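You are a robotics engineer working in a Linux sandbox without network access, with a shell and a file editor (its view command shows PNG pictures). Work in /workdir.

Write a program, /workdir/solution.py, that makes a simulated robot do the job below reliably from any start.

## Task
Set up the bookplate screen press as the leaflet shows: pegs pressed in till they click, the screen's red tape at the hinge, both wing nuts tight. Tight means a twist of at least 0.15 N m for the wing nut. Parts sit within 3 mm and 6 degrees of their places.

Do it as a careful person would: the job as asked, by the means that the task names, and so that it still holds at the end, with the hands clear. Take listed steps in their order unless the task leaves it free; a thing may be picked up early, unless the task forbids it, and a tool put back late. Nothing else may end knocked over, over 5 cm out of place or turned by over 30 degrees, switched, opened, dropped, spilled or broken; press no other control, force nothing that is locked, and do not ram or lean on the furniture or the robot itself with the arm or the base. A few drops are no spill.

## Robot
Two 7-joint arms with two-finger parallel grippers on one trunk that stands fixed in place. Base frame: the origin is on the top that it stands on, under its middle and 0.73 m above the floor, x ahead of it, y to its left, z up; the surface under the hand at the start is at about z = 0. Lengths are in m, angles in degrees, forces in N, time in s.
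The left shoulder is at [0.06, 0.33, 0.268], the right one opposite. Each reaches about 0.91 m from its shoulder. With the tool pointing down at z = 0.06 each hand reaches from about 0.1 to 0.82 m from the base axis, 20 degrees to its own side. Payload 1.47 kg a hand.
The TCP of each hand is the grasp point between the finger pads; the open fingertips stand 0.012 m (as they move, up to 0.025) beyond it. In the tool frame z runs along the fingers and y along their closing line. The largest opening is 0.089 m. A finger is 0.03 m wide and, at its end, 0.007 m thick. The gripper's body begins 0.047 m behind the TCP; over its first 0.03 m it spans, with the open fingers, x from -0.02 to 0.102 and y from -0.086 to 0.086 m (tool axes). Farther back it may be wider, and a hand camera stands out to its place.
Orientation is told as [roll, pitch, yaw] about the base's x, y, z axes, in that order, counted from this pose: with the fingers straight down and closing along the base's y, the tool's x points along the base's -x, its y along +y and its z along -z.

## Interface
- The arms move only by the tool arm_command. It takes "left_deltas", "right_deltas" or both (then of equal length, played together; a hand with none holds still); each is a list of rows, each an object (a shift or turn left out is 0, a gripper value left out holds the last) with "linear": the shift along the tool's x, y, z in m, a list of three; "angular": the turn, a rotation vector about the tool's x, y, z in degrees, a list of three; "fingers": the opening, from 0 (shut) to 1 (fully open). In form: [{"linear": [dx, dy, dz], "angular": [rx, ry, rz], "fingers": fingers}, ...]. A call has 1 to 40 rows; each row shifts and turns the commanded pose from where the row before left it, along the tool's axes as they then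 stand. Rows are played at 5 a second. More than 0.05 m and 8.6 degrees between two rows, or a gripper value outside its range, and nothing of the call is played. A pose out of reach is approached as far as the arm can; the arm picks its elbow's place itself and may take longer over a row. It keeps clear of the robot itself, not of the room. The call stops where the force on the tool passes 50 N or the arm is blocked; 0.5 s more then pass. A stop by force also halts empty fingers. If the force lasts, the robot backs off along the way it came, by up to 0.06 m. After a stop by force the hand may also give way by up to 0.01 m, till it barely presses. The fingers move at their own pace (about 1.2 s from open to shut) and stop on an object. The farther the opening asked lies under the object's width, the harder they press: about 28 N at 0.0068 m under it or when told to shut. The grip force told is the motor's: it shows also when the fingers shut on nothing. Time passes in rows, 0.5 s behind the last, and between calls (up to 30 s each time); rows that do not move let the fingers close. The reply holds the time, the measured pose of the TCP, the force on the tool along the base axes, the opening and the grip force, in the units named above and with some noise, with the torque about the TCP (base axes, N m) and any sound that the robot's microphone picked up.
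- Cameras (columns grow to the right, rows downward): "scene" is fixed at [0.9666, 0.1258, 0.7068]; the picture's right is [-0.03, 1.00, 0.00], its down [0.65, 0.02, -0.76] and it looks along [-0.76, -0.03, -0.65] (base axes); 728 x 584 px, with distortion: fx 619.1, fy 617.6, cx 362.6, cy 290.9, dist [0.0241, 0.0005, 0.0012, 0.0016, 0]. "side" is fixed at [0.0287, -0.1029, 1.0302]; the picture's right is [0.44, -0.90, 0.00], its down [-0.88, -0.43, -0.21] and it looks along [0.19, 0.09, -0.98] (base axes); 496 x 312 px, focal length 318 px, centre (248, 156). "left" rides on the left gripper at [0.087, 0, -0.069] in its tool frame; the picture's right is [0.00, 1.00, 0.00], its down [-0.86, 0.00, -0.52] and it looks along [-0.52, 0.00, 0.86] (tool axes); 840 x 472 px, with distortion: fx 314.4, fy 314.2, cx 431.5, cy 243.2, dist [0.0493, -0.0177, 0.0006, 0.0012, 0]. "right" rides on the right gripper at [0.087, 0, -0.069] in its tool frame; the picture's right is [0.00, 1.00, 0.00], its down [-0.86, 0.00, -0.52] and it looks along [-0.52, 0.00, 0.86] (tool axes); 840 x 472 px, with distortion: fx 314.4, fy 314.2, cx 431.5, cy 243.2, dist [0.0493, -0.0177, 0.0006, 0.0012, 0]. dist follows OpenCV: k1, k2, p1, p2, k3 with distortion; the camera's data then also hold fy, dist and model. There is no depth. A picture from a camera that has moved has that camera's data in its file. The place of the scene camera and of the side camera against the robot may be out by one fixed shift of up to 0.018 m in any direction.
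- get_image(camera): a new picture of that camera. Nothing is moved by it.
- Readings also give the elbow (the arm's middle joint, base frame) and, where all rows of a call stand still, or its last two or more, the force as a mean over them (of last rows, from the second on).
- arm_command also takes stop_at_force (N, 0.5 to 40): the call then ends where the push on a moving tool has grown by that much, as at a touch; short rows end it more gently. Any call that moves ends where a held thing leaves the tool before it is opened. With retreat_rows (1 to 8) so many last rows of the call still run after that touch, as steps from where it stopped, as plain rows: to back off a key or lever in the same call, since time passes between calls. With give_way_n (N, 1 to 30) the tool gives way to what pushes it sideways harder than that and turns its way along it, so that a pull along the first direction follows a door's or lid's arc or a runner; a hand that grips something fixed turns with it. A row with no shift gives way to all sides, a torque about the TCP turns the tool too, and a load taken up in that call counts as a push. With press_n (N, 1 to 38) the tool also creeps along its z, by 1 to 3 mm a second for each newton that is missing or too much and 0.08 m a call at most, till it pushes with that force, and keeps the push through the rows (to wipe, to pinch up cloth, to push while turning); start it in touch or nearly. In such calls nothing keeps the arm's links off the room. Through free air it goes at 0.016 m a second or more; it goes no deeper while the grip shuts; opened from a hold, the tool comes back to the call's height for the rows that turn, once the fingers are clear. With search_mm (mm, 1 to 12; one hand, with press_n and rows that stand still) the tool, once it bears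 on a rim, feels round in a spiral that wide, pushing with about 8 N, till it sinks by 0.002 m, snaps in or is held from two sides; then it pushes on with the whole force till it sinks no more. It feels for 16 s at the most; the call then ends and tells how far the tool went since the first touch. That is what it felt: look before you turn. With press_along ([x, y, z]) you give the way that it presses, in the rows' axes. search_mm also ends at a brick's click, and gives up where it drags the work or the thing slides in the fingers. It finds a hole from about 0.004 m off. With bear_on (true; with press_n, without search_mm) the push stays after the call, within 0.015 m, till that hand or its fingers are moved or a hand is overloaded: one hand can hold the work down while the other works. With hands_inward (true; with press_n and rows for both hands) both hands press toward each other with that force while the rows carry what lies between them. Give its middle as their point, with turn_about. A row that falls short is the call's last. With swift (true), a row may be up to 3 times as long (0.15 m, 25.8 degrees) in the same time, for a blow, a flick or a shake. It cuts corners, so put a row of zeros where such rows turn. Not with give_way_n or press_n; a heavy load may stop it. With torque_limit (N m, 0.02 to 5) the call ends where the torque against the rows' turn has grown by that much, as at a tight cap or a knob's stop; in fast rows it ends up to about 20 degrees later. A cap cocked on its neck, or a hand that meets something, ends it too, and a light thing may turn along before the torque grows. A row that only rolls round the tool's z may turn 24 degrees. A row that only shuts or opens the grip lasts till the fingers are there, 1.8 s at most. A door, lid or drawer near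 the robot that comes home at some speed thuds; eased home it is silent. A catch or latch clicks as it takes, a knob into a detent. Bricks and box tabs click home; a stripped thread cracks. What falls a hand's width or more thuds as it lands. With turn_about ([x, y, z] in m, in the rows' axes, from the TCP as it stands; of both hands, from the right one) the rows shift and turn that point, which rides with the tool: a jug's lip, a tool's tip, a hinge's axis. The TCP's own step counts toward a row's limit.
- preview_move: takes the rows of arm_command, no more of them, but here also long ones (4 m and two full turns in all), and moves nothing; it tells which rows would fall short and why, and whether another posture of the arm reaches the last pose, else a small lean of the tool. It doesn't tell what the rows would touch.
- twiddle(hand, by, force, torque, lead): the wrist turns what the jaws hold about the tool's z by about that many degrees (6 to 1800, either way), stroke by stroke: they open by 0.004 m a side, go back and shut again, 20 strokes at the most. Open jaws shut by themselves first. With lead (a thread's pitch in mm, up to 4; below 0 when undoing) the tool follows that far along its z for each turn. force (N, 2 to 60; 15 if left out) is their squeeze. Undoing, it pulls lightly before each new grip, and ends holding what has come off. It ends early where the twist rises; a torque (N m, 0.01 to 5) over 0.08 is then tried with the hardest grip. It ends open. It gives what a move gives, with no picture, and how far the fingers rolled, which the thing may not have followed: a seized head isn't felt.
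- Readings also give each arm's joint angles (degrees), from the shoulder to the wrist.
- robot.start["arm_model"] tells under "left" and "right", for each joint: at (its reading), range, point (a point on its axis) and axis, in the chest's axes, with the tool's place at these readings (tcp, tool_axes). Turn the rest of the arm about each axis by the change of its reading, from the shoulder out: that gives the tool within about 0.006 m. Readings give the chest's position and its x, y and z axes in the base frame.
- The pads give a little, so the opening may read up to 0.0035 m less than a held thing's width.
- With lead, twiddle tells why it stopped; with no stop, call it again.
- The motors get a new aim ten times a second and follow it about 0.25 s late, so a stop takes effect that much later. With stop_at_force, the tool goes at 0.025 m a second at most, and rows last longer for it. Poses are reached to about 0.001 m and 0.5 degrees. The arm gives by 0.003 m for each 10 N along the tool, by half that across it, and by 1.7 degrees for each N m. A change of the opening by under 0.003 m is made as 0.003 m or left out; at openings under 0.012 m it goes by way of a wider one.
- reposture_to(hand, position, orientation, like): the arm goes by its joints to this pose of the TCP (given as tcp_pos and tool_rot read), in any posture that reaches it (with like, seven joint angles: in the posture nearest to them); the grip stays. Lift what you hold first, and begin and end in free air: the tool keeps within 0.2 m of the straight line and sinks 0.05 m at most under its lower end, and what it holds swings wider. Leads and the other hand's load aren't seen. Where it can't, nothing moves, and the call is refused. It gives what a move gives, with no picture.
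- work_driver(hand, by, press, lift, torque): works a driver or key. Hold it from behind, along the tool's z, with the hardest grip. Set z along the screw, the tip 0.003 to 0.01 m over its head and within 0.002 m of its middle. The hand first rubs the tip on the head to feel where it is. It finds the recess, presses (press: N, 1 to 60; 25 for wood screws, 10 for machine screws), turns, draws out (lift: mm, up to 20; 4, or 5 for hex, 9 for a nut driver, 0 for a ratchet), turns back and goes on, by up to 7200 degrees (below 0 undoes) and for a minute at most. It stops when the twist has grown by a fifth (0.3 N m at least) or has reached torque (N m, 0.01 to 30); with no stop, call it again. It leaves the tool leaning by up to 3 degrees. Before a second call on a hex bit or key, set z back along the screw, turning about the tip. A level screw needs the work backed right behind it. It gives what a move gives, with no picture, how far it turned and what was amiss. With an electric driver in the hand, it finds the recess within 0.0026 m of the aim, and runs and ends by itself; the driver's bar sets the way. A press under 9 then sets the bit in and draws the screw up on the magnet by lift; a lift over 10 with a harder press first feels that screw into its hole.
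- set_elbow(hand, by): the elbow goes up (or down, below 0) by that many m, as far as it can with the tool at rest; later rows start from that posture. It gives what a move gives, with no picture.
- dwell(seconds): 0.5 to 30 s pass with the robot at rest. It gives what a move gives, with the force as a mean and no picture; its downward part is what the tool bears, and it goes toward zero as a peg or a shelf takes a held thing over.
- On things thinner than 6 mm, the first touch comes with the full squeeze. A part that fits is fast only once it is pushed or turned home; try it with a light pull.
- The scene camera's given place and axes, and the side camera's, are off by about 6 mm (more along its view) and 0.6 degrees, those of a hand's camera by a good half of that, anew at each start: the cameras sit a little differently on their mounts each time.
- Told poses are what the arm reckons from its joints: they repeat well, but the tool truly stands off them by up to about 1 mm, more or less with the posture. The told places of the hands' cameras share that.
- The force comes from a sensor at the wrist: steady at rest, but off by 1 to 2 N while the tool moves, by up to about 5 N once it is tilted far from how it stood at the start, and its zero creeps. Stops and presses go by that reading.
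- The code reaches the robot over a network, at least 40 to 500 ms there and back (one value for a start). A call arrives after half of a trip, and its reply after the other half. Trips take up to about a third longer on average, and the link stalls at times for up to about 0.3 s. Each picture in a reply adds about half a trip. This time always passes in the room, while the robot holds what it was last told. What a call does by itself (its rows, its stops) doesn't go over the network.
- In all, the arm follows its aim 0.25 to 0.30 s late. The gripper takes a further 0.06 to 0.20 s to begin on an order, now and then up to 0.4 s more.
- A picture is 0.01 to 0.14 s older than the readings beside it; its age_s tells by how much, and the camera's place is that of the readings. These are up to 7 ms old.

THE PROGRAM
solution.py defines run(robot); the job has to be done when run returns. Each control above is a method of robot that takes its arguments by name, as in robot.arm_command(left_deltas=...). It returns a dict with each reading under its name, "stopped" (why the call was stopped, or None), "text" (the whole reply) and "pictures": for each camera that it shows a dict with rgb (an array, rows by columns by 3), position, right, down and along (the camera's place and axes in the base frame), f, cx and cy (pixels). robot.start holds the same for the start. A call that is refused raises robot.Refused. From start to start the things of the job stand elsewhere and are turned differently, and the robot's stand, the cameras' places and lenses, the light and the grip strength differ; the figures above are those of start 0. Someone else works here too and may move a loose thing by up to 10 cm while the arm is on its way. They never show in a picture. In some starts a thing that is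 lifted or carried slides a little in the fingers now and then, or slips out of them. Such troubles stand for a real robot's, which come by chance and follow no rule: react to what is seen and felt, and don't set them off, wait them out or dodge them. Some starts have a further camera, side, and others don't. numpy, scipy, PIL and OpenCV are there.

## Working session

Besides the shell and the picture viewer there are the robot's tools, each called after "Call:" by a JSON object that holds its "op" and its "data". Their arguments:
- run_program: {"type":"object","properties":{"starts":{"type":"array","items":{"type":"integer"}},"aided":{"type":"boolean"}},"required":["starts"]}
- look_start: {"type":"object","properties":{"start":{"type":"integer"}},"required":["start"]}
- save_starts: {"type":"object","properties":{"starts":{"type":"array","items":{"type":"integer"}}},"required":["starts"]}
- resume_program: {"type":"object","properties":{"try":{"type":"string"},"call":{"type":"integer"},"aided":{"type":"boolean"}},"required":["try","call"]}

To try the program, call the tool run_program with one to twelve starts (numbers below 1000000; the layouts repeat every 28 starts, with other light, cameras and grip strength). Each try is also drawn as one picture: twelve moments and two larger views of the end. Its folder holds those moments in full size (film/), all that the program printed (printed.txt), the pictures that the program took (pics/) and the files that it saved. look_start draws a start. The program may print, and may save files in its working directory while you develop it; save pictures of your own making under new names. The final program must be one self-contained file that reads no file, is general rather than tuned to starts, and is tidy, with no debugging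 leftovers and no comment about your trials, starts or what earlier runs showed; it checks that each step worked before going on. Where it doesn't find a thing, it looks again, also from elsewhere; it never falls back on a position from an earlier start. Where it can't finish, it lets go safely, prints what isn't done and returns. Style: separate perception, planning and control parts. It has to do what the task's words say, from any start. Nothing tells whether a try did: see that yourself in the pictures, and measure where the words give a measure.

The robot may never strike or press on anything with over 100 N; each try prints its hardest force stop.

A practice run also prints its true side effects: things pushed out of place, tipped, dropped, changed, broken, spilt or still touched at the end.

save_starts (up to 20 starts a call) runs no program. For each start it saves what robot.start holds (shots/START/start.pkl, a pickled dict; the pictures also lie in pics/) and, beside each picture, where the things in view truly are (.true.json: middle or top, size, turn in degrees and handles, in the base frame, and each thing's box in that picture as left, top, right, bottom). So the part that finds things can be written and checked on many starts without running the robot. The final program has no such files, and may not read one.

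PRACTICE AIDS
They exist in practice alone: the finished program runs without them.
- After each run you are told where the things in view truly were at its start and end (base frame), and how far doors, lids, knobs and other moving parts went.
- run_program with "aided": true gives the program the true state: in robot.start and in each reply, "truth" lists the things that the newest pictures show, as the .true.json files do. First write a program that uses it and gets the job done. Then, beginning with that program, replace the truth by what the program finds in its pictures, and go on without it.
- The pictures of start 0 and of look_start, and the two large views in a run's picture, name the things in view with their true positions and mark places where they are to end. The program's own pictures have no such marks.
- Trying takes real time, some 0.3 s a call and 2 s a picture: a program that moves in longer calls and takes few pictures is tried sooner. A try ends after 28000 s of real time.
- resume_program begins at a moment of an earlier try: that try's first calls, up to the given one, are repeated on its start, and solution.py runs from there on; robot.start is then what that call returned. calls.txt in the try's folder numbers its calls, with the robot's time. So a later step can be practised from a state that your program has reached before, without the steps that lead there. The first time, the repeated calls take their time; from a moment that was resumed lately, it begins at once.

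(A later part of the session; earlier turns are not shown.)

```bash
cd /workdir && cat src/24_bench.py
```

```text
BOARD_CLARITY = 0.25


def locate_leaflet(views, board):
    """The leaflet's pose, from the border of its pale face against the table."""
    def contrast(poses, inner, outer):
        total = np.zeros(len(poses))
        points = np.array([transform(pose @ LEAFLET_LEAN, np.r_[inner, outer]) for pose in poses])
        for view in views:
            pale, free = (view.sample(mask, points).reshape(len(poses), 2, -1)
                          for mask in (view.paints["steel"], view.free))
            total += ((pale[:, 0] - pale[:, 1]) * free.min(1)).sum(1)
        return poses[total.argmax()]

    def lower_edge(z):
        return box([0], range(-120, 121, 10), [z])

    def side_edges(y):
        return box([0], (-y, y), range(5, 120, 6))

    half = LEAFLET_HALF_WIDTH / MM
    pose = contrast([board @ at(x) @ turn("z", yaw) for x in range(40, 110)
                     for yaw in range(-5, 6)], lower_edge(3), lower_edge(-2))
    return contrast([pose @ at(y=y) for y in range(-130, 131)],
                    side_edges(half - 3), side_edges(half + 3))


@dataclass(eq=False)
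class Thing:
    """A thing, where it was last seen, how clearly, in which views and on what level.

    A part on the press has a seat and is fast once it needs no more pushing or turning; its pose
    is in the board's frame. The visits count how often a camera was sent to make sure of it.
    """
    kind: Kind
    pose: np.ndarray
    score: float = 0.0
    views: list = ()
    floor: float = 0.0
    seat: np.ndarray = None
    fast: bool = False
    visits: int = 0

    @property
    def height(self):
        """How far it stands above its seat."""
        return self.pose[2, 3] - self.seat[2, 3]

    @property
    def middle(self):
        return transform(self.pose, self.kind.shape.middle)

    @property
    def sure(self):
        """Whether it showed too clearly to be something else."""
        return self.score > self.kind.clarity + 0.37

    @property
    def roll(self):
        """How far a wing nut on its side has rolled toward one wing."""
        lying = self.kind is NUT and slant(self.pose) > 60
        return float(np.degrees(np.arctan(self.pose[2, 0] / self.pose[2, 1]))) if lying else 0.0

    @property
    def level_pose(self):
        return self.pose @ turn("z", -self.roll)

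    @property
    def blocks(self):
        return self.kind.shape.blocks(self.pose)

    def overlaps(self, other):
        """Whether two things take the same room, so that one of them must be a mistake."""
        sizes = self.kind.shape.radius, other.kind.shape.radius
        alike = bool(self.kind.seats) == bool(other.kind.seats)
        return alike and max(sizes) < 2.5 * min(sizes) and (
            np.linalg.norm((self.middle - other.middle)[:2]) < 0.6 * max(sizes))


def fit_resting(kind, sight, views, span, others, floor=0.0, keep=4):
    """The best fit of a thing that rests or leans on a line of sight, given by two points."""
    guesses = []
    for rest in kind.rests:
        middle = transform(shift(z=floor) @ rest, kind.shape.middle)
        place = sight[0] + (sight[1] - sight[0]) * (middle - sight[0])[2] / (sight[1] - sight[0])[2]
        period = kind.period if slant(rest) < 1 else 360
        guesses += [shift(*place) @ turn("z", yaw) @ shift(*-middle) @ shift(z=floor) @ rest
                    for yaw in range(0, max(1, period - 9), 10)]
    middles = np.array([transform(pose, kind.shape.middle) for pose in guesses])
    depths = np.min([block.distance(middles) for block in others], axis=0)
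    guesses = [pose for pose, depth in zip(guesses, depths) if depth > min(0, depths.max() - MM)]
    fitter = Fitter(kind.shape, guesses[0], views, others, span)
    return fitter.loosen(fitter.search(guesses, kind.spreads, keep=keep), 0.12)


def fit_fallen(kind, level, views, others, floor):
    """The fit of a thing at any height and tipped any way, if that is better than a level fit.

    A fit counts for less if it sinks into something or leaves some of the thing's colour bare.
    """
    def cover(view, pose):
        return view.cover([block.corners for block in kind.shape.blocks(pose)], 1)

    def belief(fit):
        points = transform(fit.pose, kind.shape.points)
        sunk = -min(block.distance(points).min() for block in near)
        bare = np.mean([1 - cover(view, fit.pose)[patch].mean() if patch.any() else 0
                        for view, patch in zip(views, patches)])
        return fit.score - 0.02 * max(0, sunk / MM - 2) - bare

    def best_above(height):
        starts = [fit_resting(replace(kind, rests=rests), sight, views, 0.5 * kind.shape.radius,
                              others, height, keep=3) for rests in kind.falls]
        best = max((fitter.loosen(fitter.judge(shift(*step) @ start.pose), 0)
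                    for start in sorted([level, *starts], key=belief)[-3:] for step in steps),
                   key=belief)
        return max(best, fitter.loosen(best, 0), key=belief)

    if not kind.falls or not level.convinces(replace(kind, clarity=0.6 * kind.clarity)):
        return level
    eye, middle = sight = views[0].eye, transform(level.pose, kind.shape.middle)
    near = [TABLE, *(block for block in others if block.distance(middle) < 0.1)]
    patches = [view.patch(kind.paint, cover(view, level.pose)) for view in views]
    fitter = Fitter(kind.shape, level.pose, views, others, 30 * MM)
    steps = np.outer(np.arange(-14, 29, 7) * MM, eye - middle) / np.linalg.norm(eye - middle)
    fit = best_above(floor)
    if (height := transform(fit.pose, kind.shape.middle)[2]) > floor + 16 * MM:
        fit = max(fit, best_above(height), key=belief)
    return fit if belief(fit) > belief(level) + 0.05 else level


def fit_closely(thing, sight, views, others, fallen):
    """The best fit near a known thing, with each of its rests tried by itself."""
    kind = thing.kind
    fit = max((fit_resting(replace(kind, rests=[rest]), sight, views,
                           0.4 * kind.shape.radius + 4 * MM, others, thing.floor, keep=2)
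               for rest in kind.rests), key=lambda fit: fit.score)
    return fit_fallen(kind, fit, views, others, thing.floor) if fallen else fit


def fit_load(views, load, height_known=False):
    """Where a held part is in the tool frame now; it may have slid or swung between the pads.

    The hand's own camera does not tell a shift along the line of sight, so the part is taken to
    have slid downward unless its height is known from a touch.
    """
    tool = views[0].tool
    pose = tool @ load.pose
    axes = (turn("z", heading(tool, 1) - 90) @ turn("x", np.degrees(np.arcsin(tool[2, 1]))))[:3, :3]
    spreads = (2, 1, 0.2, 0.5, 3, 0.5) if height_known else (0.5, 1, 2, 0.5, 3, 0.5)
    fitter = Fitter(load.kind.shape, pose, [view.carried_to(tool) for view in views])
    fit = fitter.refine(pose, np.minimum(spreads, (2, 1, 2, 0.5, 0.7, 0.5)), axes)
    along = np.clip(transform(load.pose, load.kind.shape.middle)[0], -11 * MM, 11 * MM)
    grip = tool @ shift(along, 0, finger_reach(load.width) - 5 * MM)
    slides = (np.outer(np.arange(-6, 7, 1.5), axes[:, 0]) if height_known
              else np.outer(np.arange(-10.5, 4, 1.5), UP))
    guesses = [shift(*slide * MM) @ grip @ turn("y", swing) @ invert(grip) @ pose
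               for slide in slides for swing in range(-30, 31, 6)]

    def belief(fit):
        return fit.score - min(0.2, 0.015 * gap(fit.pose, pose)[1])

    slid = fitter.refine(max(map(fitter.judge, guesses), key=belief).pose, spreads, axes)
    return invert(tool) @ (slid if belief(slid) > belief(fit) + 0.05 else fit).pose


def fit_seated(kind, seat, view, others):
    """The best fit of a part in a seat, anywhere that its play and its run allow."""
    fitter = Fitter(kind.shape, seat, [view], others)
    guesses = [seat @ shift(-back, 0, height) @ turn("z", yaw)
               for back in np.arange(0, kind.run + MM, 3 * MM)
               for height in np.arange(0, kind.play + MM, 1.5 * MM)
               for yaw in (range(0, 180, 10) if kind is NUT else [0])]
    best = sorted(map(fitter.judge, guesses), key=lambda fit: -fit.score)[:3]
    fit = max((fitter.refine(fit.pose, (0.5, 0.5, 1.5, 1, 1, 3), reach=2.5) for fit in best),
              key=lambda fit: fit.score)
    return fit if kind.play else fitter.loosen(fit, 0.06)


def fit_offered(views, kind, pose):
    """Where a part is that one hand holds out, from views of both hands."""
    fitter = Fitter(kind.shape, pose, views, span=6 * MM)
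    fit = fitter.refine(pose, (1, 1, 1, 2, 2, 2), reach=4)
    found = fitter.search([pose], (3, 3, 3, 5, 5, 5), views[-1].pose[:3, :3])
    return (found if found.score > fit.score + 0.08 else fit).pose


class Bench:
    """What is known of the press, of the things round it and of the room.

    Till the board is found, the leaflet and the wall cover all the places where they may stand.
    """
    SEARCH_ORDER = [SCREEN, PLATEN, JAW, YELLOW_PEG, BLACK_PEG, RACK, JAW_REST, SPACER, NUT,
                    SQUEEGEE]
    BROAD = BOARD, PLATEN.shape, SCREEN.shape, RACK.shape, JAW_REST.shape

    def __init__(self, free_to_y):
        self.board, self.loose, self.fitted, self.fallen = None, [], [], set()
        self.board_showed = True
        self.leaflet = leaflet_blocks(shift(0.46), 0.5)
        self.walls = [Block.around(shift(0.37, free_to_y), box((0, 600), (-400, 0), (0, 900)))]

    def set_board(self, board):
        """Lays out the room round the board, which stands at the same place in it at first."""
        self.board, self.table = board, board
        self.leaflet = leaflet_blocks(board @ at(55), 0.29)
        self.walls = [Block.around(board, box((-40, 600), (-1000, -600), (0, 900))),
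                      Block.around(board, box((270, 600), (-900, 900), (0, 900)))]
        grid = transform(board, level_grid((-0.15, 0, 0), 0.6, 25 * MM)).reshape(-1, 3)
        self.grid = grid[self.inset(grid) > 0]
        self.seen = np.zeros(len(self.grid))

    def inset(self, points):
        """How far some points lie inside the table's edge."""
        local = transform(invert(self.table), points)[:, :2]
        return np.minimum(local - TABLE_TOP.min(0)[:2], TABLE_TOP.max(0)[:2] - local).min(1)

    def fitted_blocks(self, but=None):
        return [block for part in self.fitted if part is not but
                for block in part.kind.shape.blocks(self.board @ part.pose)]

    def press_blocks(self, but=None):
        return [] if self.board is None else BOARD.blocks(self.board) + self.fitted_blocks(but)

    def loose_blocks(self, but=None):
        return [block for thing in self.loose if thing is not but for block in thing.blocks]

    def blocks(self, but=None):
        """Everything that stands on the table."""
        return MAST + self.leaflet + self.press_blocks(but) + self.loose_blocks(but)

    def bodies(self, broad):
        """Shapes and poses of the known things on which another may come to lie, or of the rest."""
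        bodies = [(BOARD, self.board), *((thing.kind.shape, thing.pose) for thing in self.loose),
                  *((part.kind.shape, self.board @ part.pose) for part in self.fitted)]
        return [(shape, pose) for shape, pose in bodies if (shape in self.BROAD) == broad]

    def body_blocks(self, broad):
        return [block for shape, pose in self.bodies(broad) for block in shape.blocks(pose)]

    def floors(self, points):
        """The height at which a small thing would lie over each of some points."""
        return np.max([block.top(points) for block in self.body_blocks(True)], axis=0)

    @property
    def spots(self):
        """Where a small thing would be over each point of the grid."""
        return self.grid + np.outer(self.floors(self.grid) + 8 * MM, UP)

    def known(self, kind):
        return [thing for thing in self.loose if thing.kind is kind]

    def add_part(self, kind, seat):
        """Notes that a part of a kind has come into a seat; returns it."""
        self.fitted.append(Thing(kind, seat, seat=seat, fast=kind not in (*PEGS, SCREEN, NUT)))
        return self.fitted[-1]

    def part_in(self, seat):
        return next((part for part in self.fitted if part.seat is seat), None)

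    def missing(self, kind):
        """How many things of a kind are neither on the press nor surely known to lie somewhere."""
        counted = self.fitted + [thing for thing in self.loose if thing.sure]
        return max(0, max(1, len(kind.seats)) - sum(thing.kind is kind for thing in counted))

    def doubt(self, place):
        """Marks the surroundings of a place as wanting a new look."""
        away = np.linalg.norm((self.grid - place)[:, :2], axis=1)
        self.seen = np.where(away < 0.16, np.minimum(self.seen, 6 * (away - 0.16)), self.seen)

    def lose(self, kind, place):
        """Notes that a thing fell near a place; it may now lie on top of others."""
        self.fallen.add(kind)
        self.doubt(place)

    def next_to_see(self, reachable):
        """The middle of the patch that most wants a look; it then counts as tried."""
        spots = self.spots
        bare = np.min([block.distance(spots) for block in self.blocks() + self.walls], 0) > 0
        want = np.exp(-2 * self.seen) * bare * reachable(self.grid)
        near = np.linalg.norm(self.grid[:, None, :2] - self.grid[:, :2], axis=2) < 0.08
        best = ((near @ want) * np.sqrt(want)).argmax()
        self.seen += 0.3 * near[best]
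        return spots[best]

    def measure_board(self, views, blocks=()):
        """The board's pose as the arm that took some close views reckons it there, or None."""
        fitter = Fitter(BOARD, self.board, views, [*self.fitted_blocks(), *self.loose_blocks(),
                                                   *blocks], span=25 * MM)
        spreads = (2, 2, 0.7, 0.15, 0.15, 0.7)
        fit = max((fitter.refine(self.board, spreads, reach=reach) for reach in (3, 8)),
                  key=lambda fit: fit.edge)
        if fit.edge < BOARD_CLARITY + 0.15:
            guesses = [shift(*step) @ self.board @ turn("z", yaw) for yaw in range(-24, 25, 6)
                       for step in level_grid(np.zeros(3), 0.1, 0.05).reshape(-1, 3)]
            moved = fitter.search(guesses, (5, 5, 0.7, 0.15, 0.15, 3))
            fit = max(fit, replace(moved, edge=moved.edge - 0.2), key=lambda fit: fit.edge)
        self.board_showed = fit.edge > BOARD_CLARITY
        if not self.board_showed:
            return None
        self.board = shift(*fit.pose[:2, 3]) @ turn("z", heading(fit.pose))
        return fit.pose

    def inspect(self, part, view):
        """Measures a part that was set into its seat; tells whether it is there."""
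        kind, seat, board = part.kind, part.seat, self.measure_board([view])
        if board is None:
            return False
        others = self.blocks(but=part)
        fit = fit_seated(kind, board @ seat, view, others)
        if kind in PEGS and not part.fast:      # its head looks much the same on its side
            sight = view.eye, transform(fit.pose, kind.shape.middle)
            lying = replace(kind, rests=[rest for rest in kind.rests if 45 < slant(rest) < 135])
            if fit_resting(lying, sight, [view], 9 * MM, others, BOARD_TOP).score > fit.score:
                return False
        off = invert(board @ seat) @ fit.pose
        askew = slant(off) if kind is NUT or kind.period == ROUND else gap(np.eye(4), off)[1]
        highest = kind.rims[0] if kind.play and not part.fast else 3 * MM
        if (fit.edge < kind.clarity or not fit.convinces(kind, expected=True) or askew > 5.5
                or np.linalg.norm(off[:2, 3]) > kind.run + 2.8 * MM
                or not -3 * MM < off[2, 3] < highest):
            return False
        part.pose = seat @ off
        if kind.run and off[0, 3] < -1 * MM:
            part.fast = False
        if part.fast:
            part.pose = shift(z=-part.height) @ part.pose
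        return True

    def unclaimed(self, view, kind, but=None):
        """A view in which no known thing of a kind can be taken for another one."""
        poses = [self.board @ part.pose for part in self.fitted if part.kind is kind]
        poses += [thing.pose for thing in self.known(kind) if thing.sure and thing is not but]
        blocks = [block for pose in poses for block in kind.shape.blocks(pose)]
        return view.without(blocks) if blocks else view

    def remeasure(self, thing, view):
        """Measures a thing anew in a close view; tells whether it is still there."""
        kind, others = thing.kind, self.blocks(but=thing)
        view = self.unclaimed(view, kind, but=thing)
        single = Fitter(kind.shape, thing.pose, [view], others)
        sight, views, fallen = (view.eye, thing.middle), [view, *thing.views], kind in self.fallen
        known = Fitter(kind.shape, thing.pose, views, others).refine(thing.pose, kind.spreads)
        found = fit_closely(thing, sight, views, others, fallen)
        joint = found if found.score > known.score + 0.04 else known
        fit = single.refine(joint.pose, np.minimum(kind.spreads, (2, 2, 0.5, 2, 2, 4)))
        alone = fit_closely(thing, sight, [view], others, fallen) if thing.views else found
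        if alone.score > fit.score + 0.15:
            fit, views = alone, [view]
        agrees = np.linalg.norm(transform(fit.pose, kind.shape.middle) - thing.middle) < 4 * MM
        lenient = replace(kind, clarity=min(kind.clarity, 0.45))
        if not fit.convinces(lenient if agrees and thing.sure else kind, expected=True):
            self.forget(thing)
            return False
        thing.pose, thing.views = fit.pose, views[:2]
        thing.score = max(fit.merit, agrees * thing.score)
        return True

    def forget(self, thing):
        """Gives a thing up; unless it was in doubt all along, it is then sought nearby."""
        self.loose.remove(thing)
        if thing.sure or not thing.visits:
            self.doubt(thing.middle)

    def review(self, view):
        """Checks the things that a view should show; then looks for missing ones."""
        for thing in list(self.loose):
            kind, distance = thing.kind, np.linalg.norm(view.eye - thing.middle)
            if view.shows(thing.middle[None])[0] and distance < 0.4:
                fitter = Fitter(kind.shape, thing.pose, [view], self.blocks(but=thing))
                fit = fitter.refine(thing.pose, kind.spreads, reach=5)
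                if fit.share > 0.7 and fit.clarity < 0.75 * kind.clarity:
                    self.forget(thing)
                elif fit.share > 0.7 and distance < 0.26 and not thing.sure:
                    self.remeasure(thing, view)
        self.discover([view])

    def discover(self, views):
        """Looks in some views for all the things that are missing."""
        for atop, by_colour, kind in itertools.product((False, True), (True, False),
                                                       self.SEARCH_ORDER):
            if self.missing(kind) and (kind in self.fallen or not atop):
                self._discover(kind, views, [seed for view in views
                                             for seed in self._seeds(kind, view, by_colour, atop)])
            unsure = [thing for thing in self.known(kind) if not thing.sure]
            for thing in sorted(unsure, key=lambda thing: -thing.score)[2 * self.missing(kind):]:
                self.loose.remove(thing)
        for view in views:
            closeness = np.minimum(1, (0.27 / np.linalg.norm(self.grid - view.eye, axis=1)) ** 2)
            self.seen += closeness * view.shows(self.spots, self.blocks() + view.robot)

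    def _discover(self, kind, views, seeds):
        radius, blocks, found = kind.shape.radius, self.blocks(), []
        for _, misfit, place, floor, view in sorted(seeds, key=lambda seed: seed[0])[:12]:
            if all(np.linalg.norm((thing.middle - place)[:2]) > radius or thing.score < 1
                   for thing in found):
                witnesses = sorted((v for v in views if v is not view and v.shows(place[None])[0]),
                                   key=lambda v: np.linalg.norm(v.eye - place))[:1]
                witnesses = [self.unclaimed(witness, kind) for witness in (view, *witnesses)]
                fit = fit_resting(kind, (view.eye, place), witnesses,
                                  (0.4 + misfit) * radius + 2 * MM, blocks, floor)
                if kind in self.fallen:
                    fit = fit_fallen(kind, fit, witnesses, blocks, floor)
                thing = Thing(kind, fit.pose, fit.merit, witnesses, floor)
                if fit.convinces(kind) and self._credible(thing, view, blocks):
                    found.append(thing)
        for thing in sorted(found, key=lambda thing: -thing.score):
            rivals = [other for other in self.loose if other.overlaps(thing)]
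            if self.missing(kind) and all(other.score < thing.score for other in rivals):
                self.loose = [other for other in self.loose if other not in rivals] + [thing]

    def _credible(self, thing, view, blocks):
        """Whether to believe in a new find; a piece of a grey one could be the edge of anything."""
        kind = thing.kind
        return (thing.score > kind.clarity + 0.05 and self.inset([thing.middle])[0] > 6 * MM
                and all(block.distance(thing.middle) > 6 * MM for block in view.robot)
                and (kind.paint not in GREYS or view.shows(load_skin(thing), blocks).mean() > 0.6))

self, kind, view, by_colour, atop):
        """The mask of a kind's colour, or of all edges, where no known thing explains them.

        It covers either the open table or the tops of the broad things.
        """
        def cover(blocks, grow):
            return view.cover([block.corners for block in blocks], grow)

        mask = view.paints[kind.paint] if by_colour else np.linalg.norm(view.edges, axis=2) > 0.5
        mask = np.uint8(mask) & np.uint8(view.free) & view.cover([transform(self.table, TABLE_TOP)])
        mask &= 1 - cover(MAST + self.leaflet + view.robot + self.body_blocks(False), 3)
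        if not atop:
            stands = [thing for thing in self.loose if by_colour and kind.seats
                      and not thing.kind.seats]
            return mask & (1 - cover(self.press_blocks() + [
                block for thing in self.loose if thing not in stands for block in thing.blocks], 3))
        for shape, pose in self.bodies(True):
            alike = [block for block, paint in zip(shape.blocks(pose), shape.paints)
                     if paint == kind.paint]
            mask &= 1 - (cover(alike, 3) if by_colour else Sketch(view, shape, pose).strokes())
        return mask & cover(self.body_blocks(True), 3 + int(kind.shape.radius / MM))

    def _seeds(self, kind, view, by_colour, atop):
        """Rank, misfit, place and floor of each unexplained patch of about the right size."""
        mask = cv2.morphologyEx(self._unexplained(kind, view, by_colour, atop), cv2.MORPH_CLOSE,
                                disc(3))
        radius = kind.shape.radius
        height = transform(kind.rests[-1 if atop else 0], kind.shape.middle)[2]
        for contour in cv2.findContours(mask, cv2.RETR_LIST, cv2.CHAIN_APPROX_SIMPLE)[0]:
            if len(contour) > 3:
                rim = np.float32(view.ground(contour.astype(float), height)[:, :2])
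                middle, sides, _ = cv2.minAreaRect(rim)
                size = np.hypot(*sides) / (2 * radius)
                if 0.4 < size < 1.9 + 0.4 * atop and min(sides) > 0.15 * radius:
                    place = np.r_[middle, height]
                    floor = self._floor_along(view.eye, place, radius) if atop else 0.0
                    nearer = floor / (view.eye[2] - height)
                    place += nearer * (view.eye - place)
                    misfit = abs(size * (1 - nearer) - 1)
                    if (distance := np.linalg.norm(view.eye - place)) < 0.62:
                        yield distance + 0.2 * misfit, misfit, place, floor, view

    def _floor_along(self, eye, place, radius):
        """The level on which a thing lies that an eye sees as if at a place on the table."""
        levels = np.arange(60, -1, -2) * MM
        middles = place + np.outer(levels / (eye - place)[2], eye - place)
        footprint = level_grid(np.zeros(3), 0.4 * radius, 0.4 * radius).reshape(-1, 1, 3)
        floors = self.floors((middles + footprint).reshape(-1, 3)).reshape(len(footprint), -1)
        floors = np.median(floors, axis=0)
        first = np.argmax(floors > levels - MM)
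        return min(floors[first], levels[first] + 2 * MM)
```

```bash
cd /workdir && cat src/50_job.py src/90_run.py
```

```text
# ======================================================================================
# The job
# ======================================================================================

class Scout:
    """Moves the cameras about to find the press and its parts."""

    def __init__(self, rig):
        self.rig, self.bench, self.looks = rig, rig.bench, 0

    def survey(self):
        """Maps the table, and takes some closer looks if parts are still missing then."""
        if not self.bench.loose:
            self._map_table()
        for _ in range(6):
            if any(self.bench.missing(kind) for kind in STEPS):
                self._look_further()

    def _map_table(self):
        """Finds the board, calibrates both cameras on it and looks over the whole table."""
        rig, bench = self.rig, self.bench
        for hand in sorted(rig.hands.values(), key=lambda hand: hand.sign * hand.pose[1, 3]):
            rig.park(hand)
        views = self._find_board()
        for hand in reversed(rig.hands.values()):
            end = 0.5 + hand.sign * bench.board[1, 3]
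            for y in np.linspace(0.1, end, int(np.ceil((end - 0.1) / 0.21)) + 1)[1:]:
                views.append(self._overview(hand, 0.28, y))
            self._calibrate(hand)
        for view in views:
            view.remount(view.camera.mount)
        bench.leaflet = leaflet_blocks(locate_leaflet(views, bench.board))
        bench.discover(views)

    def _overview(self, hand, x, y):
        self.rig.travel(hand, sight_pose((x, hand.sign * y, 0), 0.35, hand.sign * 90, 0))
        return self.rig.look(hand)

    def _find_board(self):
        views = []
        for x, y in ((0.3, 0.1), (0.33, 0.0), (0.27, 0.2)):
            views += [self._overview(hand, x, y) for hand in self.rig.hands.values()]
            for view in views[-2:]:
                if (board := spot_board(view)) is not None:
                    self.bench.set_board(board)
                    return views
        raise Trouble("the press board was not found")

    def _calibrate(self, hand):
        middle = transform(self.bench.board, RINGS.mean(0))
        away = middle - hand.kinematics.base
        bearing = np.degrees(np.arctan2(away[1], away[0]))
        for distance in (0.23, 0.2):
            views = [self.rig.view_of(middle, distance, bearing + hand.sign * yaw, lean, [hand])
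                     for yaw, lean in ((310, 10), (240, 35), (180, 0), (120, 35), (50, 0))]
            board = calibrate(hand.camera, list(filter(None, views)), self.bench.board)
            if board is not None:
                self.bench.board = board
                return
        raise Trouble(f"the {hand.side} camera could not be calibrated on the board's rings")

    def _look_further(self):
        """Takes a close look at an unsure thing, or else where the table has been seen least."""
        def reachable(points):
            return np.min([np.linalg.norm(points - hand.kinematics.base, axis=1)
                           for hand in self.rig.hands.values()], axis=0) < 0.78

        self.looks += 1
        unsure = [thing for thing in self.bench.loose if not thing.sure and thing.visits < 2]
        if unsure and self.looks % 3:
            thing = max(unsure, key=lambda thing: thing.score - thing.visits)
            thing.visits += 1
            target, distance = thing.middle, 0.19
        else:
            target, distance = self.bench.next_to_see(reachable), 0.24
        if view := self.rig.view_of(target, distance, 137.5 * self.looks, 15):
            self.bench.review(view)

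    def check_board(self):
        """Looks for the board again, from higher up, if it did not show in the last close view."""
        middle = transform(self.bench.board, BOARD.middle)
        for yaw in (0, 120, 240):
            if not self.bench.board_showed and (view := self.rig.view_of(middle, 0.33, yaw, 0)):
                self.bench.measure_board([view])
        if not self.bench.board_showed:
            raise Trouble("the press board is no longer found")

    def find(self, kind, looks):
        """Looks round till all things of a kind are surely known; tells whether they are."""
        for _ in range(looks):
            if self.bench.missing(kind):
                self._look_further()
        return not self.bench.missing(kind)


class Handler:
    """Picks things up, passes them on and lays them down."""
    HEAVIEST = 3.0

    def __init__(self, rig):
        self.rig, self.bench = rig, rig.bench

    def pick_up(self, thing, plan):
        """Grasps a thing; returns the hand, or None if a close look calls for another plan."""
        rig, hand = self.rig, self.rig.hands[plan.side]
        view = rig.approach(plan)
        if not (present := self.bench.remeasure(thing, view)):
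            rig.shunned.append(plan.tool)
        self.bench.review(view)
        choices = all_round(thing.kind, [plan.grasp])
        plan = present and rig.planner(hand, thing).pick(thing, choices, near=plan.tool)
        if not plan or thing not in self.bench.loose:
            return None
        hand.grip(plan.opening)
        if abs(thing.roll) > 5:     # the lower wing's tip lies right on the table
            plan.tool = raised(plan.tool, -1 * MM)
        with rig.risking(plan.tool):
            self._grasp(hand, thing, plan)
            self._lift(hand, thing, plan)
        return hand

    def _lift(self, hand, thing, plan):
        """Lifts a grasped thing; it is put back if something heavy comes along."""
        start = hand.aim
        self.bench.loose.remove(thing)
        for pose in [raised(start, 5 * MM), *way_out(start)[:1 + plan.draws_back]]:
            hand.move(pose, step=10 * MM)
            if np.linalg.norm(hand.force * (0.4, 0.4, 1)) > self.HEAVIEST:
                hand.advance(start)
                self.bench.loose.append(thing)
                hand.let_go(plan.opening)
                raise Trouble(f"the {thing.kind.name} is caught on something")
        hand.check_load()

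    @staticmethod
    def _grasp(hand, thing, plan):
        hand.take(plan.tool, plan.grasp, thing.kind.name)
        off = difference(plan.tool, hand.pose)[0] * (1, 0, 1)
        hand.load = Load(thing.kind, invert(plan.tool @ shift(*off)) @ thing.pose, hand.opening,
                         thing.pose)

    def hand_over(self, giver, seat):
        """Passes what a hand holds to the other, in a grasp that can seat it; returns that hand."""
        rig, taker, load = self.rig, self.rig.other(giver), giver.load
        plans = plan_handover(rig.planner(giver), rig.planner(taker), load, seat)
        if not plans:
            raise Trouble(f"the hands cannot meet to pass the {load.kind.name}")
        give, take = plans
        on_part = invert(give.tool @ load.pose) @ take.tool
        rig.travel(giver, give.tool, give.joints)
        views = [rig.measure_load(giver)]
        pose = offered = giver.pose @ load.pose
        rig.move(taker, backed(pose @ on_part, 2 * STAND_OFF), take.joints)
        taker.grip(take.opening)
        for distance in (2 * STAND_OFF, STAND_OFF, 15 * MM):
            if len(views) > 1 and taker.advance(backed(pose @ on_part, distance)):
                raise Trouble("the hands touched each other")
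            views.append(rig.look(taker))
            pose = fit_offered(views, load.kind, offered)
        self._grasp(taker, Thing(load.kind, pose), replace(take, tool=pose @ on_part))
        giver.load, taker.load.rest = None, seat
        giver.grip(give.opening)
        giver.move(backed(giver.aim, 20 * MM), step=5 * MM)
        giver.follow([backed(giver.aim, 2 * STAND_OFF - 20 * MM)])
        taker.rest()
        taker.check_load()
        return taker

    def lay_down(self, hand):
        """Lays what a hand holds on a new, free place, if possible the same way up as before."""
        rig, load, planner = self.rig, hand.load, self.rig.planner(hand)
        places = free_places(rig.planners(), self.bench, load.kind, load.rest[:3, 3])
        plan = (planner.set_down(load, load.rest, *places)
                or planner.set_down(load, DOWN @ load.pose, *places))
        if not plan:
            raise Trouble(f"there is no place to lay the {load.kind.name} down")
        with rig.risking(plan.tool):
            rig.travel(hand, way_out(plan.tool)[-1], plan.joints)
        hand.rest()
        hand.advance(raised(plan.tool, LIFT))
        hand.check_load()
        hand.lower(plan.tool, 2.0)
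        thing = Thing(load.kind, hand.pose @ load.pose)
        self.bench.loose.append(thing)
        hand.let_go(plan.opening)
        view = rig.look(hand)
        self.bench.remeasure(thing, view)
        self.bench.review(view)

    def set_aside(self, thing):
        """Lays a thing so that it is easy to get at; tells whether it can be picked up at all."""
        plan = plan_shift(self.rig.planners(thing), thing)
        if plan and (hand := self.pick_up(thing, plan)):
            tipped = easiest(rightings(thing), hand.pose) @ thing.pose
            hand.load.rest = rigid(tipped[:3, :3], thing.middle)
            self.lay_down(hand)
        return bool(plan)

    def clear(self, hand):
        """Backs a hand off after some trouble, and lays down what it still holds."""
        if hand.load:
            hand.rest()
            hand.load.width = min(hand.load.width, hand.opening)    # it may only have turned
            if hand.opening < 1.5 * MM:
                self.bench.lose(hand.load.kind, hand.pose[:3, 3])
                hand.load = None
        if hand.load_dangles:
            self.release(hand)
        elif hand.load:
            if hand.pose[2, 3] < 0.16 and hand.advance(raised(hand.aim, 35 * MM)):
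                hand.advance(backed(hand.aim, STAND_OFF))
            self.lay_down(hand)
        elif hand.pose[2, 3] < 0.2:
            hand.advance(backed(hand.aim, STAND_OFF))

    def release(self, hand):
        """Lowers what a hand holds onto whatever is under it and lets go."""
        if hand.load:
            self.bench.lose(hand.load.kind, hand.pose[:3, 3])
            hand.advance(raised(hand.aim, -hand.aim[2, 3]))
            hand.let_go(hand.opening + 10 * MM)


class Setter:
    """Sets parts into their seats on the press and makes them fast."""
    PEG_PUSH, SCREEN_PUSH = 40.0, 4.0
    TORQUE = 0.35

    def __init__(self, rig):
        self.rig, self.bench = rig, rig.bench

    def place(self, hand, seat):
        """Brings what a hand holds into a seat and leaves it there."""
        kind = hand.load.kind
        try:
            plan = self._insert(hand, seat)
        except Trouble:
            beside = np.linalg.norm((hand.pose - self.bench.board @ seat)[:2, 3])
            if not hand.has_lost_load or beside > 0.14:
                raise
            print(f"The {kind.name} slipped out of the fingers over its place.")
            return self._check_fallen(hand, seat)
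        part = self.bench.add_part(kind, seat)
        part.pose = invert(self.bench.board) @ plan.tool @ hand.load.pose
        self._leave(hand, part, plan)

    def _leave(self, hand, part, plan):
        """Lets go of a part and checks it; a peg or the screen is first pushed home."""
        try:
            if part.kind is SCREEN:
                part.fast = hand.slide(self.bench.board[:3, 0], self.SCREEN_PUSH)
            elif part.kind in PEGS:
                if not hand.clicked:
                    hand.lower(plan.tool, self.PEG_PUSH)
                part.fast = hand.clicked
        finally:
            hand.let_go(plan.opening)
        self.confirm(part, hand, part.fast and part.kind in PEGS)

    def _check_fallen(self, hand, seat):
        """Checks whether a part that slipped out over its seat has fallen into it."""
        kind, hand.load = hand.load.kind, None
        hand.advance(raised(hand.aim, 25 * MM))
        hand.grip(MAX_OPENING / 2)
        self.confirm(self.bench.add_part(kind, seat), hand)

    def _insert(self, hand, seat):
        """Feels for the seat with what a hand holds; returns the plan with the tool's last goal."""
        load, kind = hand.load, hand.load.kind
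        plan, board = self._hover(hand, seat)
        height = kind.rims[0]
        for radius in (1.1 * MM, 1.7 * MM, 2.4 * MM):
            for offset in probe_offsets(radius):
                goal = nearest(seating_tools(load, board @ seat), hand.aim)
                aim = shift(*turn("z", heading(goal, 1) - 90)[:2, :2] @ offset) @ goal
                hand.move(raised(aim, height + 2.5 * MM))
                hand.settle()
                hand.rest()
                hand.check_load()
                height = hand.lower(aim, 5.0)
                if kind.play + 1.5 * MM < height < kind.rims[0] - 0.5 * MM and not hand.clicked:
                    height = hand.lower(aim, 12.0)
                if height < kind.entry or hand.clicked:
                    return replace(plan, tool=aim)
                hand.move(raised(aim, height + 2.5 * MM))
                if not offset.any():
                    excess = height - kind.rims[0]
                    if excess > 1 * MM:
                        load.pose = invert(goal) @ raised(goal @ load.pose, -excess)
                        height -= excess
                    board = self._measure(hand, height_known=excess > -0.5 * MM)
        raise Trouble(f"the {kind.name} did not go into its place")

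    def _hover(self, hand, seat):
        """Holds a part over its seat; returns the plan and the board's pose as seen from there."""
        load = hand.load
        for _ in range(3):
            plan = self.rig.planner(hand).put(load, self.bench.board @ seat)
            if not plan:
                raise Trouble(f"the {load.kind.name} cannot be seated as it is held")
            self.rig.travel(hand, raised(plan.tool, load.kind.rims[0] + HOVER), plan.joints)
            board = self._measure(hand)
            goal = nearest(seating_tools(load, board @ seat), plan.tool)
            if close(goal, plan.tool, 5 * MM, 5):
                return plan, board
        raise Trouble(f"the {load.kind.name} does not keep still in the fingers")

    def _measure(self, hand, height_known=False):
        """Measures the held part and the board; returns the board's pose."""
        view = self.rig.measure_load(hand, height_known)
        board = self.bench.measure_board([view], hand.load_blocks())
        if board is None:
            raise Trouble("the press board does not show")
        return board

    def confirm(self, part, hand=None, felt=False):
        """Checks that a part is in its seat, by the votes of views from several sides.

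        A hand that is over it takes the first view. A click or a firm twist counts as one vote.
        """
        middle, lead = transform(self.bench.board, part.middle), int(felt)
        yaw = heading(hand.pose) + 180 if hand else 0
        for swerve in (0, 90, 270, 45, 180):
            if hand and not swerve:
                view = self.rig.look(hand)
            else:
                view = self.rig.view_of(middle, 0.17 + part.kind.shape.radius, yaw + swerve, 25)
            if view:
                lead += 1 if self.bench.inspect(part, view) else -1
            if abs(lead) == 2:
                break
        if lead < 1:
            self.bench.fitted.remove(part)
            self.bench.lose(part.kind, middle)
            raise Trouble(f"the {part.kind.name} is not in its place")

    def _come_over(self, part, plan):
        """Brings a hand near a part in its seat and measures both it and the board from there."""
        hand = self.rig.hands[plan.side]
        if not self.bench.inspect(part, self.rig.approach(plan)):
            self.confirm(part, hand)
            self.rig.shunned.append(plan.tool)
            raise Trouble(f"the {part.kind.name} did not show clearly")
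        return hand

    def push_home(self, part):
        """Takes a new hold of a part that is not quite home in its seat and pushes it there."""
        def present_pose():
            off = invert(part.seat) @ part.pose
            slid = shift(*off[:2, 3]) @ turn("z", heading(off)) if kind.run else np.eye(4)
            return raised(self.bench.board @ part.seat @ slid, kind.play)

        kind = part.kind
        loose = Thing(kind, present_pose())
        plan = cheapest_of(planner.pick(loose, all_round(kind, kind.puts), to_lift=False)
                           for planner in self.rig.planners(part))
        if not plan:
            raise Trouble(f"no hand can get at the {kind.name}")
        hand, hold = self._come_over(part, plan), invert(loose.pose) @ plan.tool
        with self.rig.risking(plan.tool):
            hand.take(present_pose() @ hold, plan.grasp, kind.name)
        home = self.bench.board @ part.seat @ hold
        if kind.run:
            hand.advance(home)
        hand.relax()
        self._leave(hand, part, replace(plan, tool=home))

    def realign(self, screen):
        """Looks whether the screen has been shifted since it was set in, and pushes it back."""
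        middle = transform(self.bench.board, screen.middle)
        if view := self.rig.view_of(middle, 0.27, heading(self.bench.board), 15):
            self.bench.inspect(screen, view)
        if not screen.fast:
            self.push_home(screen)

    def tighten(self, nut):
        """Runs a wing nut down its stud by half turns till it takes the torque."""
        rig, bench = self.rig, self.bench
        plan = rig.handiest(planner.screw(bench.board @ nut.seat) for planner in rig.planners(nut))
        if not plan:
            raise Trouble("no hand can turn the wing nut")

        def hold():
            """The tool pose that holds the nut as it stands now."""
            angle = (heading(plan.tool) - heading(bench.board @ nut.pose) + 90) % 180 - 90
            axis = transform(bench.board, nut.seat[:3, 3])
            return shift(*axis[:2] - plan.tool[:2, 3], nut.height) @ plan.tool @ turn("z", angle)

        hand = self._come_over(nut, replace(plan, tool=hold()))
        hand.move(raised(hold(), STAND_OFF))
        hand.take(hold(), NUT_GRIP, NUT.name)
        try:
            tight = self._run_down(hand, plan.tool)
        finally:
            hand.let_go(WING_ROOM)
        self.confirm(nut, hand, tight)
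        nut.fast = tight and nut.height < 3 * MM
        if not nut.fast:
            raise Trouble(f"the wing nut is not tight, {nut.height / MM:.1f} mm above its seat")

    def _run_down(self, hand, middle):
        """Turns a held nut by strokes about a middle pose; tells whether it took the torque."""
        def rest_of_stroke():
            return 90 - difference(middle, hand.aim)[1][2]

        for stroke in range(20):
            hand.relax(3.0 if stroke < 2 else 1.0)
            if (hand.roll(rest_of_stroke(), THREAD_LEAD, 0.8 * self.TORQUE)
                    and hand.wrench(rest_of_stroke() + 10, self.TORQUE)):
                return True
            hand.regrip(-180, WING_ROOM)
        return False


class Job:
    """Sets the parts on the press one after the other."""
    ATTEMPTS = 16

    def __init__(self, robot):
        self.rig = Rig(robot)
        self.bench, self.scout = self.rig.bench, Scout(self.rig)
        self.handler, self.setter = Handler(self.rig), Setter(self.rig)
        self.troubles = Trouble, robot.Refused, ValueError, cv2.error
        self.looked_under = False

    def steps(self):
        """Each step's name with the action that does it."""
        yield "finding the press and its parts", self.scout.survey
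        for kind in STEPS:
            for number, seat in enumerate(kind.seats, 1):
                name = f"{kind.name} {number}" if len(kind.seats) > 1 else kind.name
                yield name, partial(self.install, kind, seat)

    def attempt(self, name, action):
        """Tries a step till it works; tells whether it did."""
        for _ in range(self.ATTEMPTS):
            try:
                action()
                return True
            except self.troubles as trouble:
                print(f"{name}: {trouble}")
                self.recover()
        return False

    def install(self, kind, seat):
        """Sets a part into a seat and makes it fast, going on from where a try broke off."""
        self.scout.check_board()
        if part := self.bench.part_in(seat):
            self.setter.confirm(part)
        else:
            if kind is SCREEN:
                self.make_room(kind, self.bench.board @ seat)
            self.setter.place(self.fetch(kind, self.bench.board @ seat), seat)
        if seat is NUT.seats[0]:
            self.setter.realign(self.bench.part_in(SCREEN.seats[0]))
        part = self.bench.part_in(seat)
        if not part.fast:
            (self.setter.tighten if kind is NUT else self.setter.push_home)(part)

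    def fetch(self, kind, seat):
        """Gets a thing of a kind into a grasp that can seat it; returns the hand.

        One that has fallen onto something is taken first, since it may be in the way.
        """
        for hand in self.rig.hands.values():
            if hand.load:
                self.handler.clear(hand)
        for _ in range(8):
            self.search(kind)
            wanted = self.bench.known(kind)
            wanted = [thing for thing in wanted if thing.floor and thing.sure] or wanted
            plans = {thing: plan for thing in wanted
                     if (plan := plan_fetch(self.rig.planners(thing), thing, seat))}
            if not plans:
                self.make_way(wanted, seat)
                continue
            thing = min(plans, key=lambda thing: (not thing.sure, plans[thing].cost))
            if hand := self.handler.pick_up(thing, plans[thing]):
                return self.handler.hand_over(hand, seat) if plans[thing].passed_on else hand
        raise Trouble(f"no {kind.name} could be picked up")

    def search(self, kind):
        """Looks for the missing things of a kind; they may lie under a fallen squeegee."""
        if not self.scout.find(kind, 6):
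            for thing in self.bench.known(SQUEEGEE):
                if slant(thing.pose) > 45 and not self.looked_under:
                    self.looked_under = True
                    self.bench.doubt(thing.middle)
                    self.handler.set_aside(thing)
            if not self.scout.find(kind, 16) and not self.bench.known(kind):
                raise Trouble(f"no {kind.name} was found")

    def make_room(self, kind, seat):
        """Moves the things at which no hand could get once a part is in a seat."""
        def shut_in(thing):
            return not plan_shift(self.rig.planners(thing, kind.shape.blocks(seat)), thing)

        later = STEPS[STEPS.index(kind) + 1:]
        for _ in range(4):
            things = [thing for thing in self.bench.loose if thing.kind in later and thing.sure]
            if not any(map(self.handler.set_aside, filter(shut_in, things))):
                break

    def make_way(self, wanted, seat):
        """Moves a thing that cannot be fetched from where it lies, or else what is in the way."""
        kind = wanted[0].kind
        seatable = any(planner.put(nominal_load(kind, grasp), seat)
                       for planner in self.rig.planners() for grasp in kind.puts)
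        places = np.array([thing.middle for thing in wanted] if seatable else [seat[:3, 3]])
        neighbours = {thing: min(block.distance(places).min() for block in thing.blocks)
                      for thing in self.bench.loose if thing.kind.seats}
        for thing in sorted(neighbours, key=neighbours.get):
            if neighbours[thing] < 0.1 and self.handler.set_aside(thing):
                return
        for thing in wanted:
            self.bench.forget(thing)
        raise Trouble(f"no hand can bring the {kind.name} from where it lies to its place")

    def recover(self):
        """Brings both hands clear and empty, so that a step can begin anew."""
        for hand in sorted(self.rig.hands.values(), key=lambda hand: bool(hand.load)):
            for remedy in (self.handler.clear,) * 3 + (self.handler.release,):
                try:
                    remedy(hand)
                    break
                except self.troubles as trouble:
                    print(f"clearing the {hand.side} hand: {trouble}")

    def finish(self):
        """Parks both hands."""
        for hand in self.rig.hands.values():
            self.attempt(f"parking the {hand.side} hand", partial(self.rig.park, hand))


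def run(robot):
    job = Job(robot)
    steps = list(job.steps())
    while steps and job.attempt(*steps[0]):
        steps.pop(0)
    job.finish()
    print("Not done: " + ", ".join(name for name, _ in steps) if steps else "The press is set up.")
```

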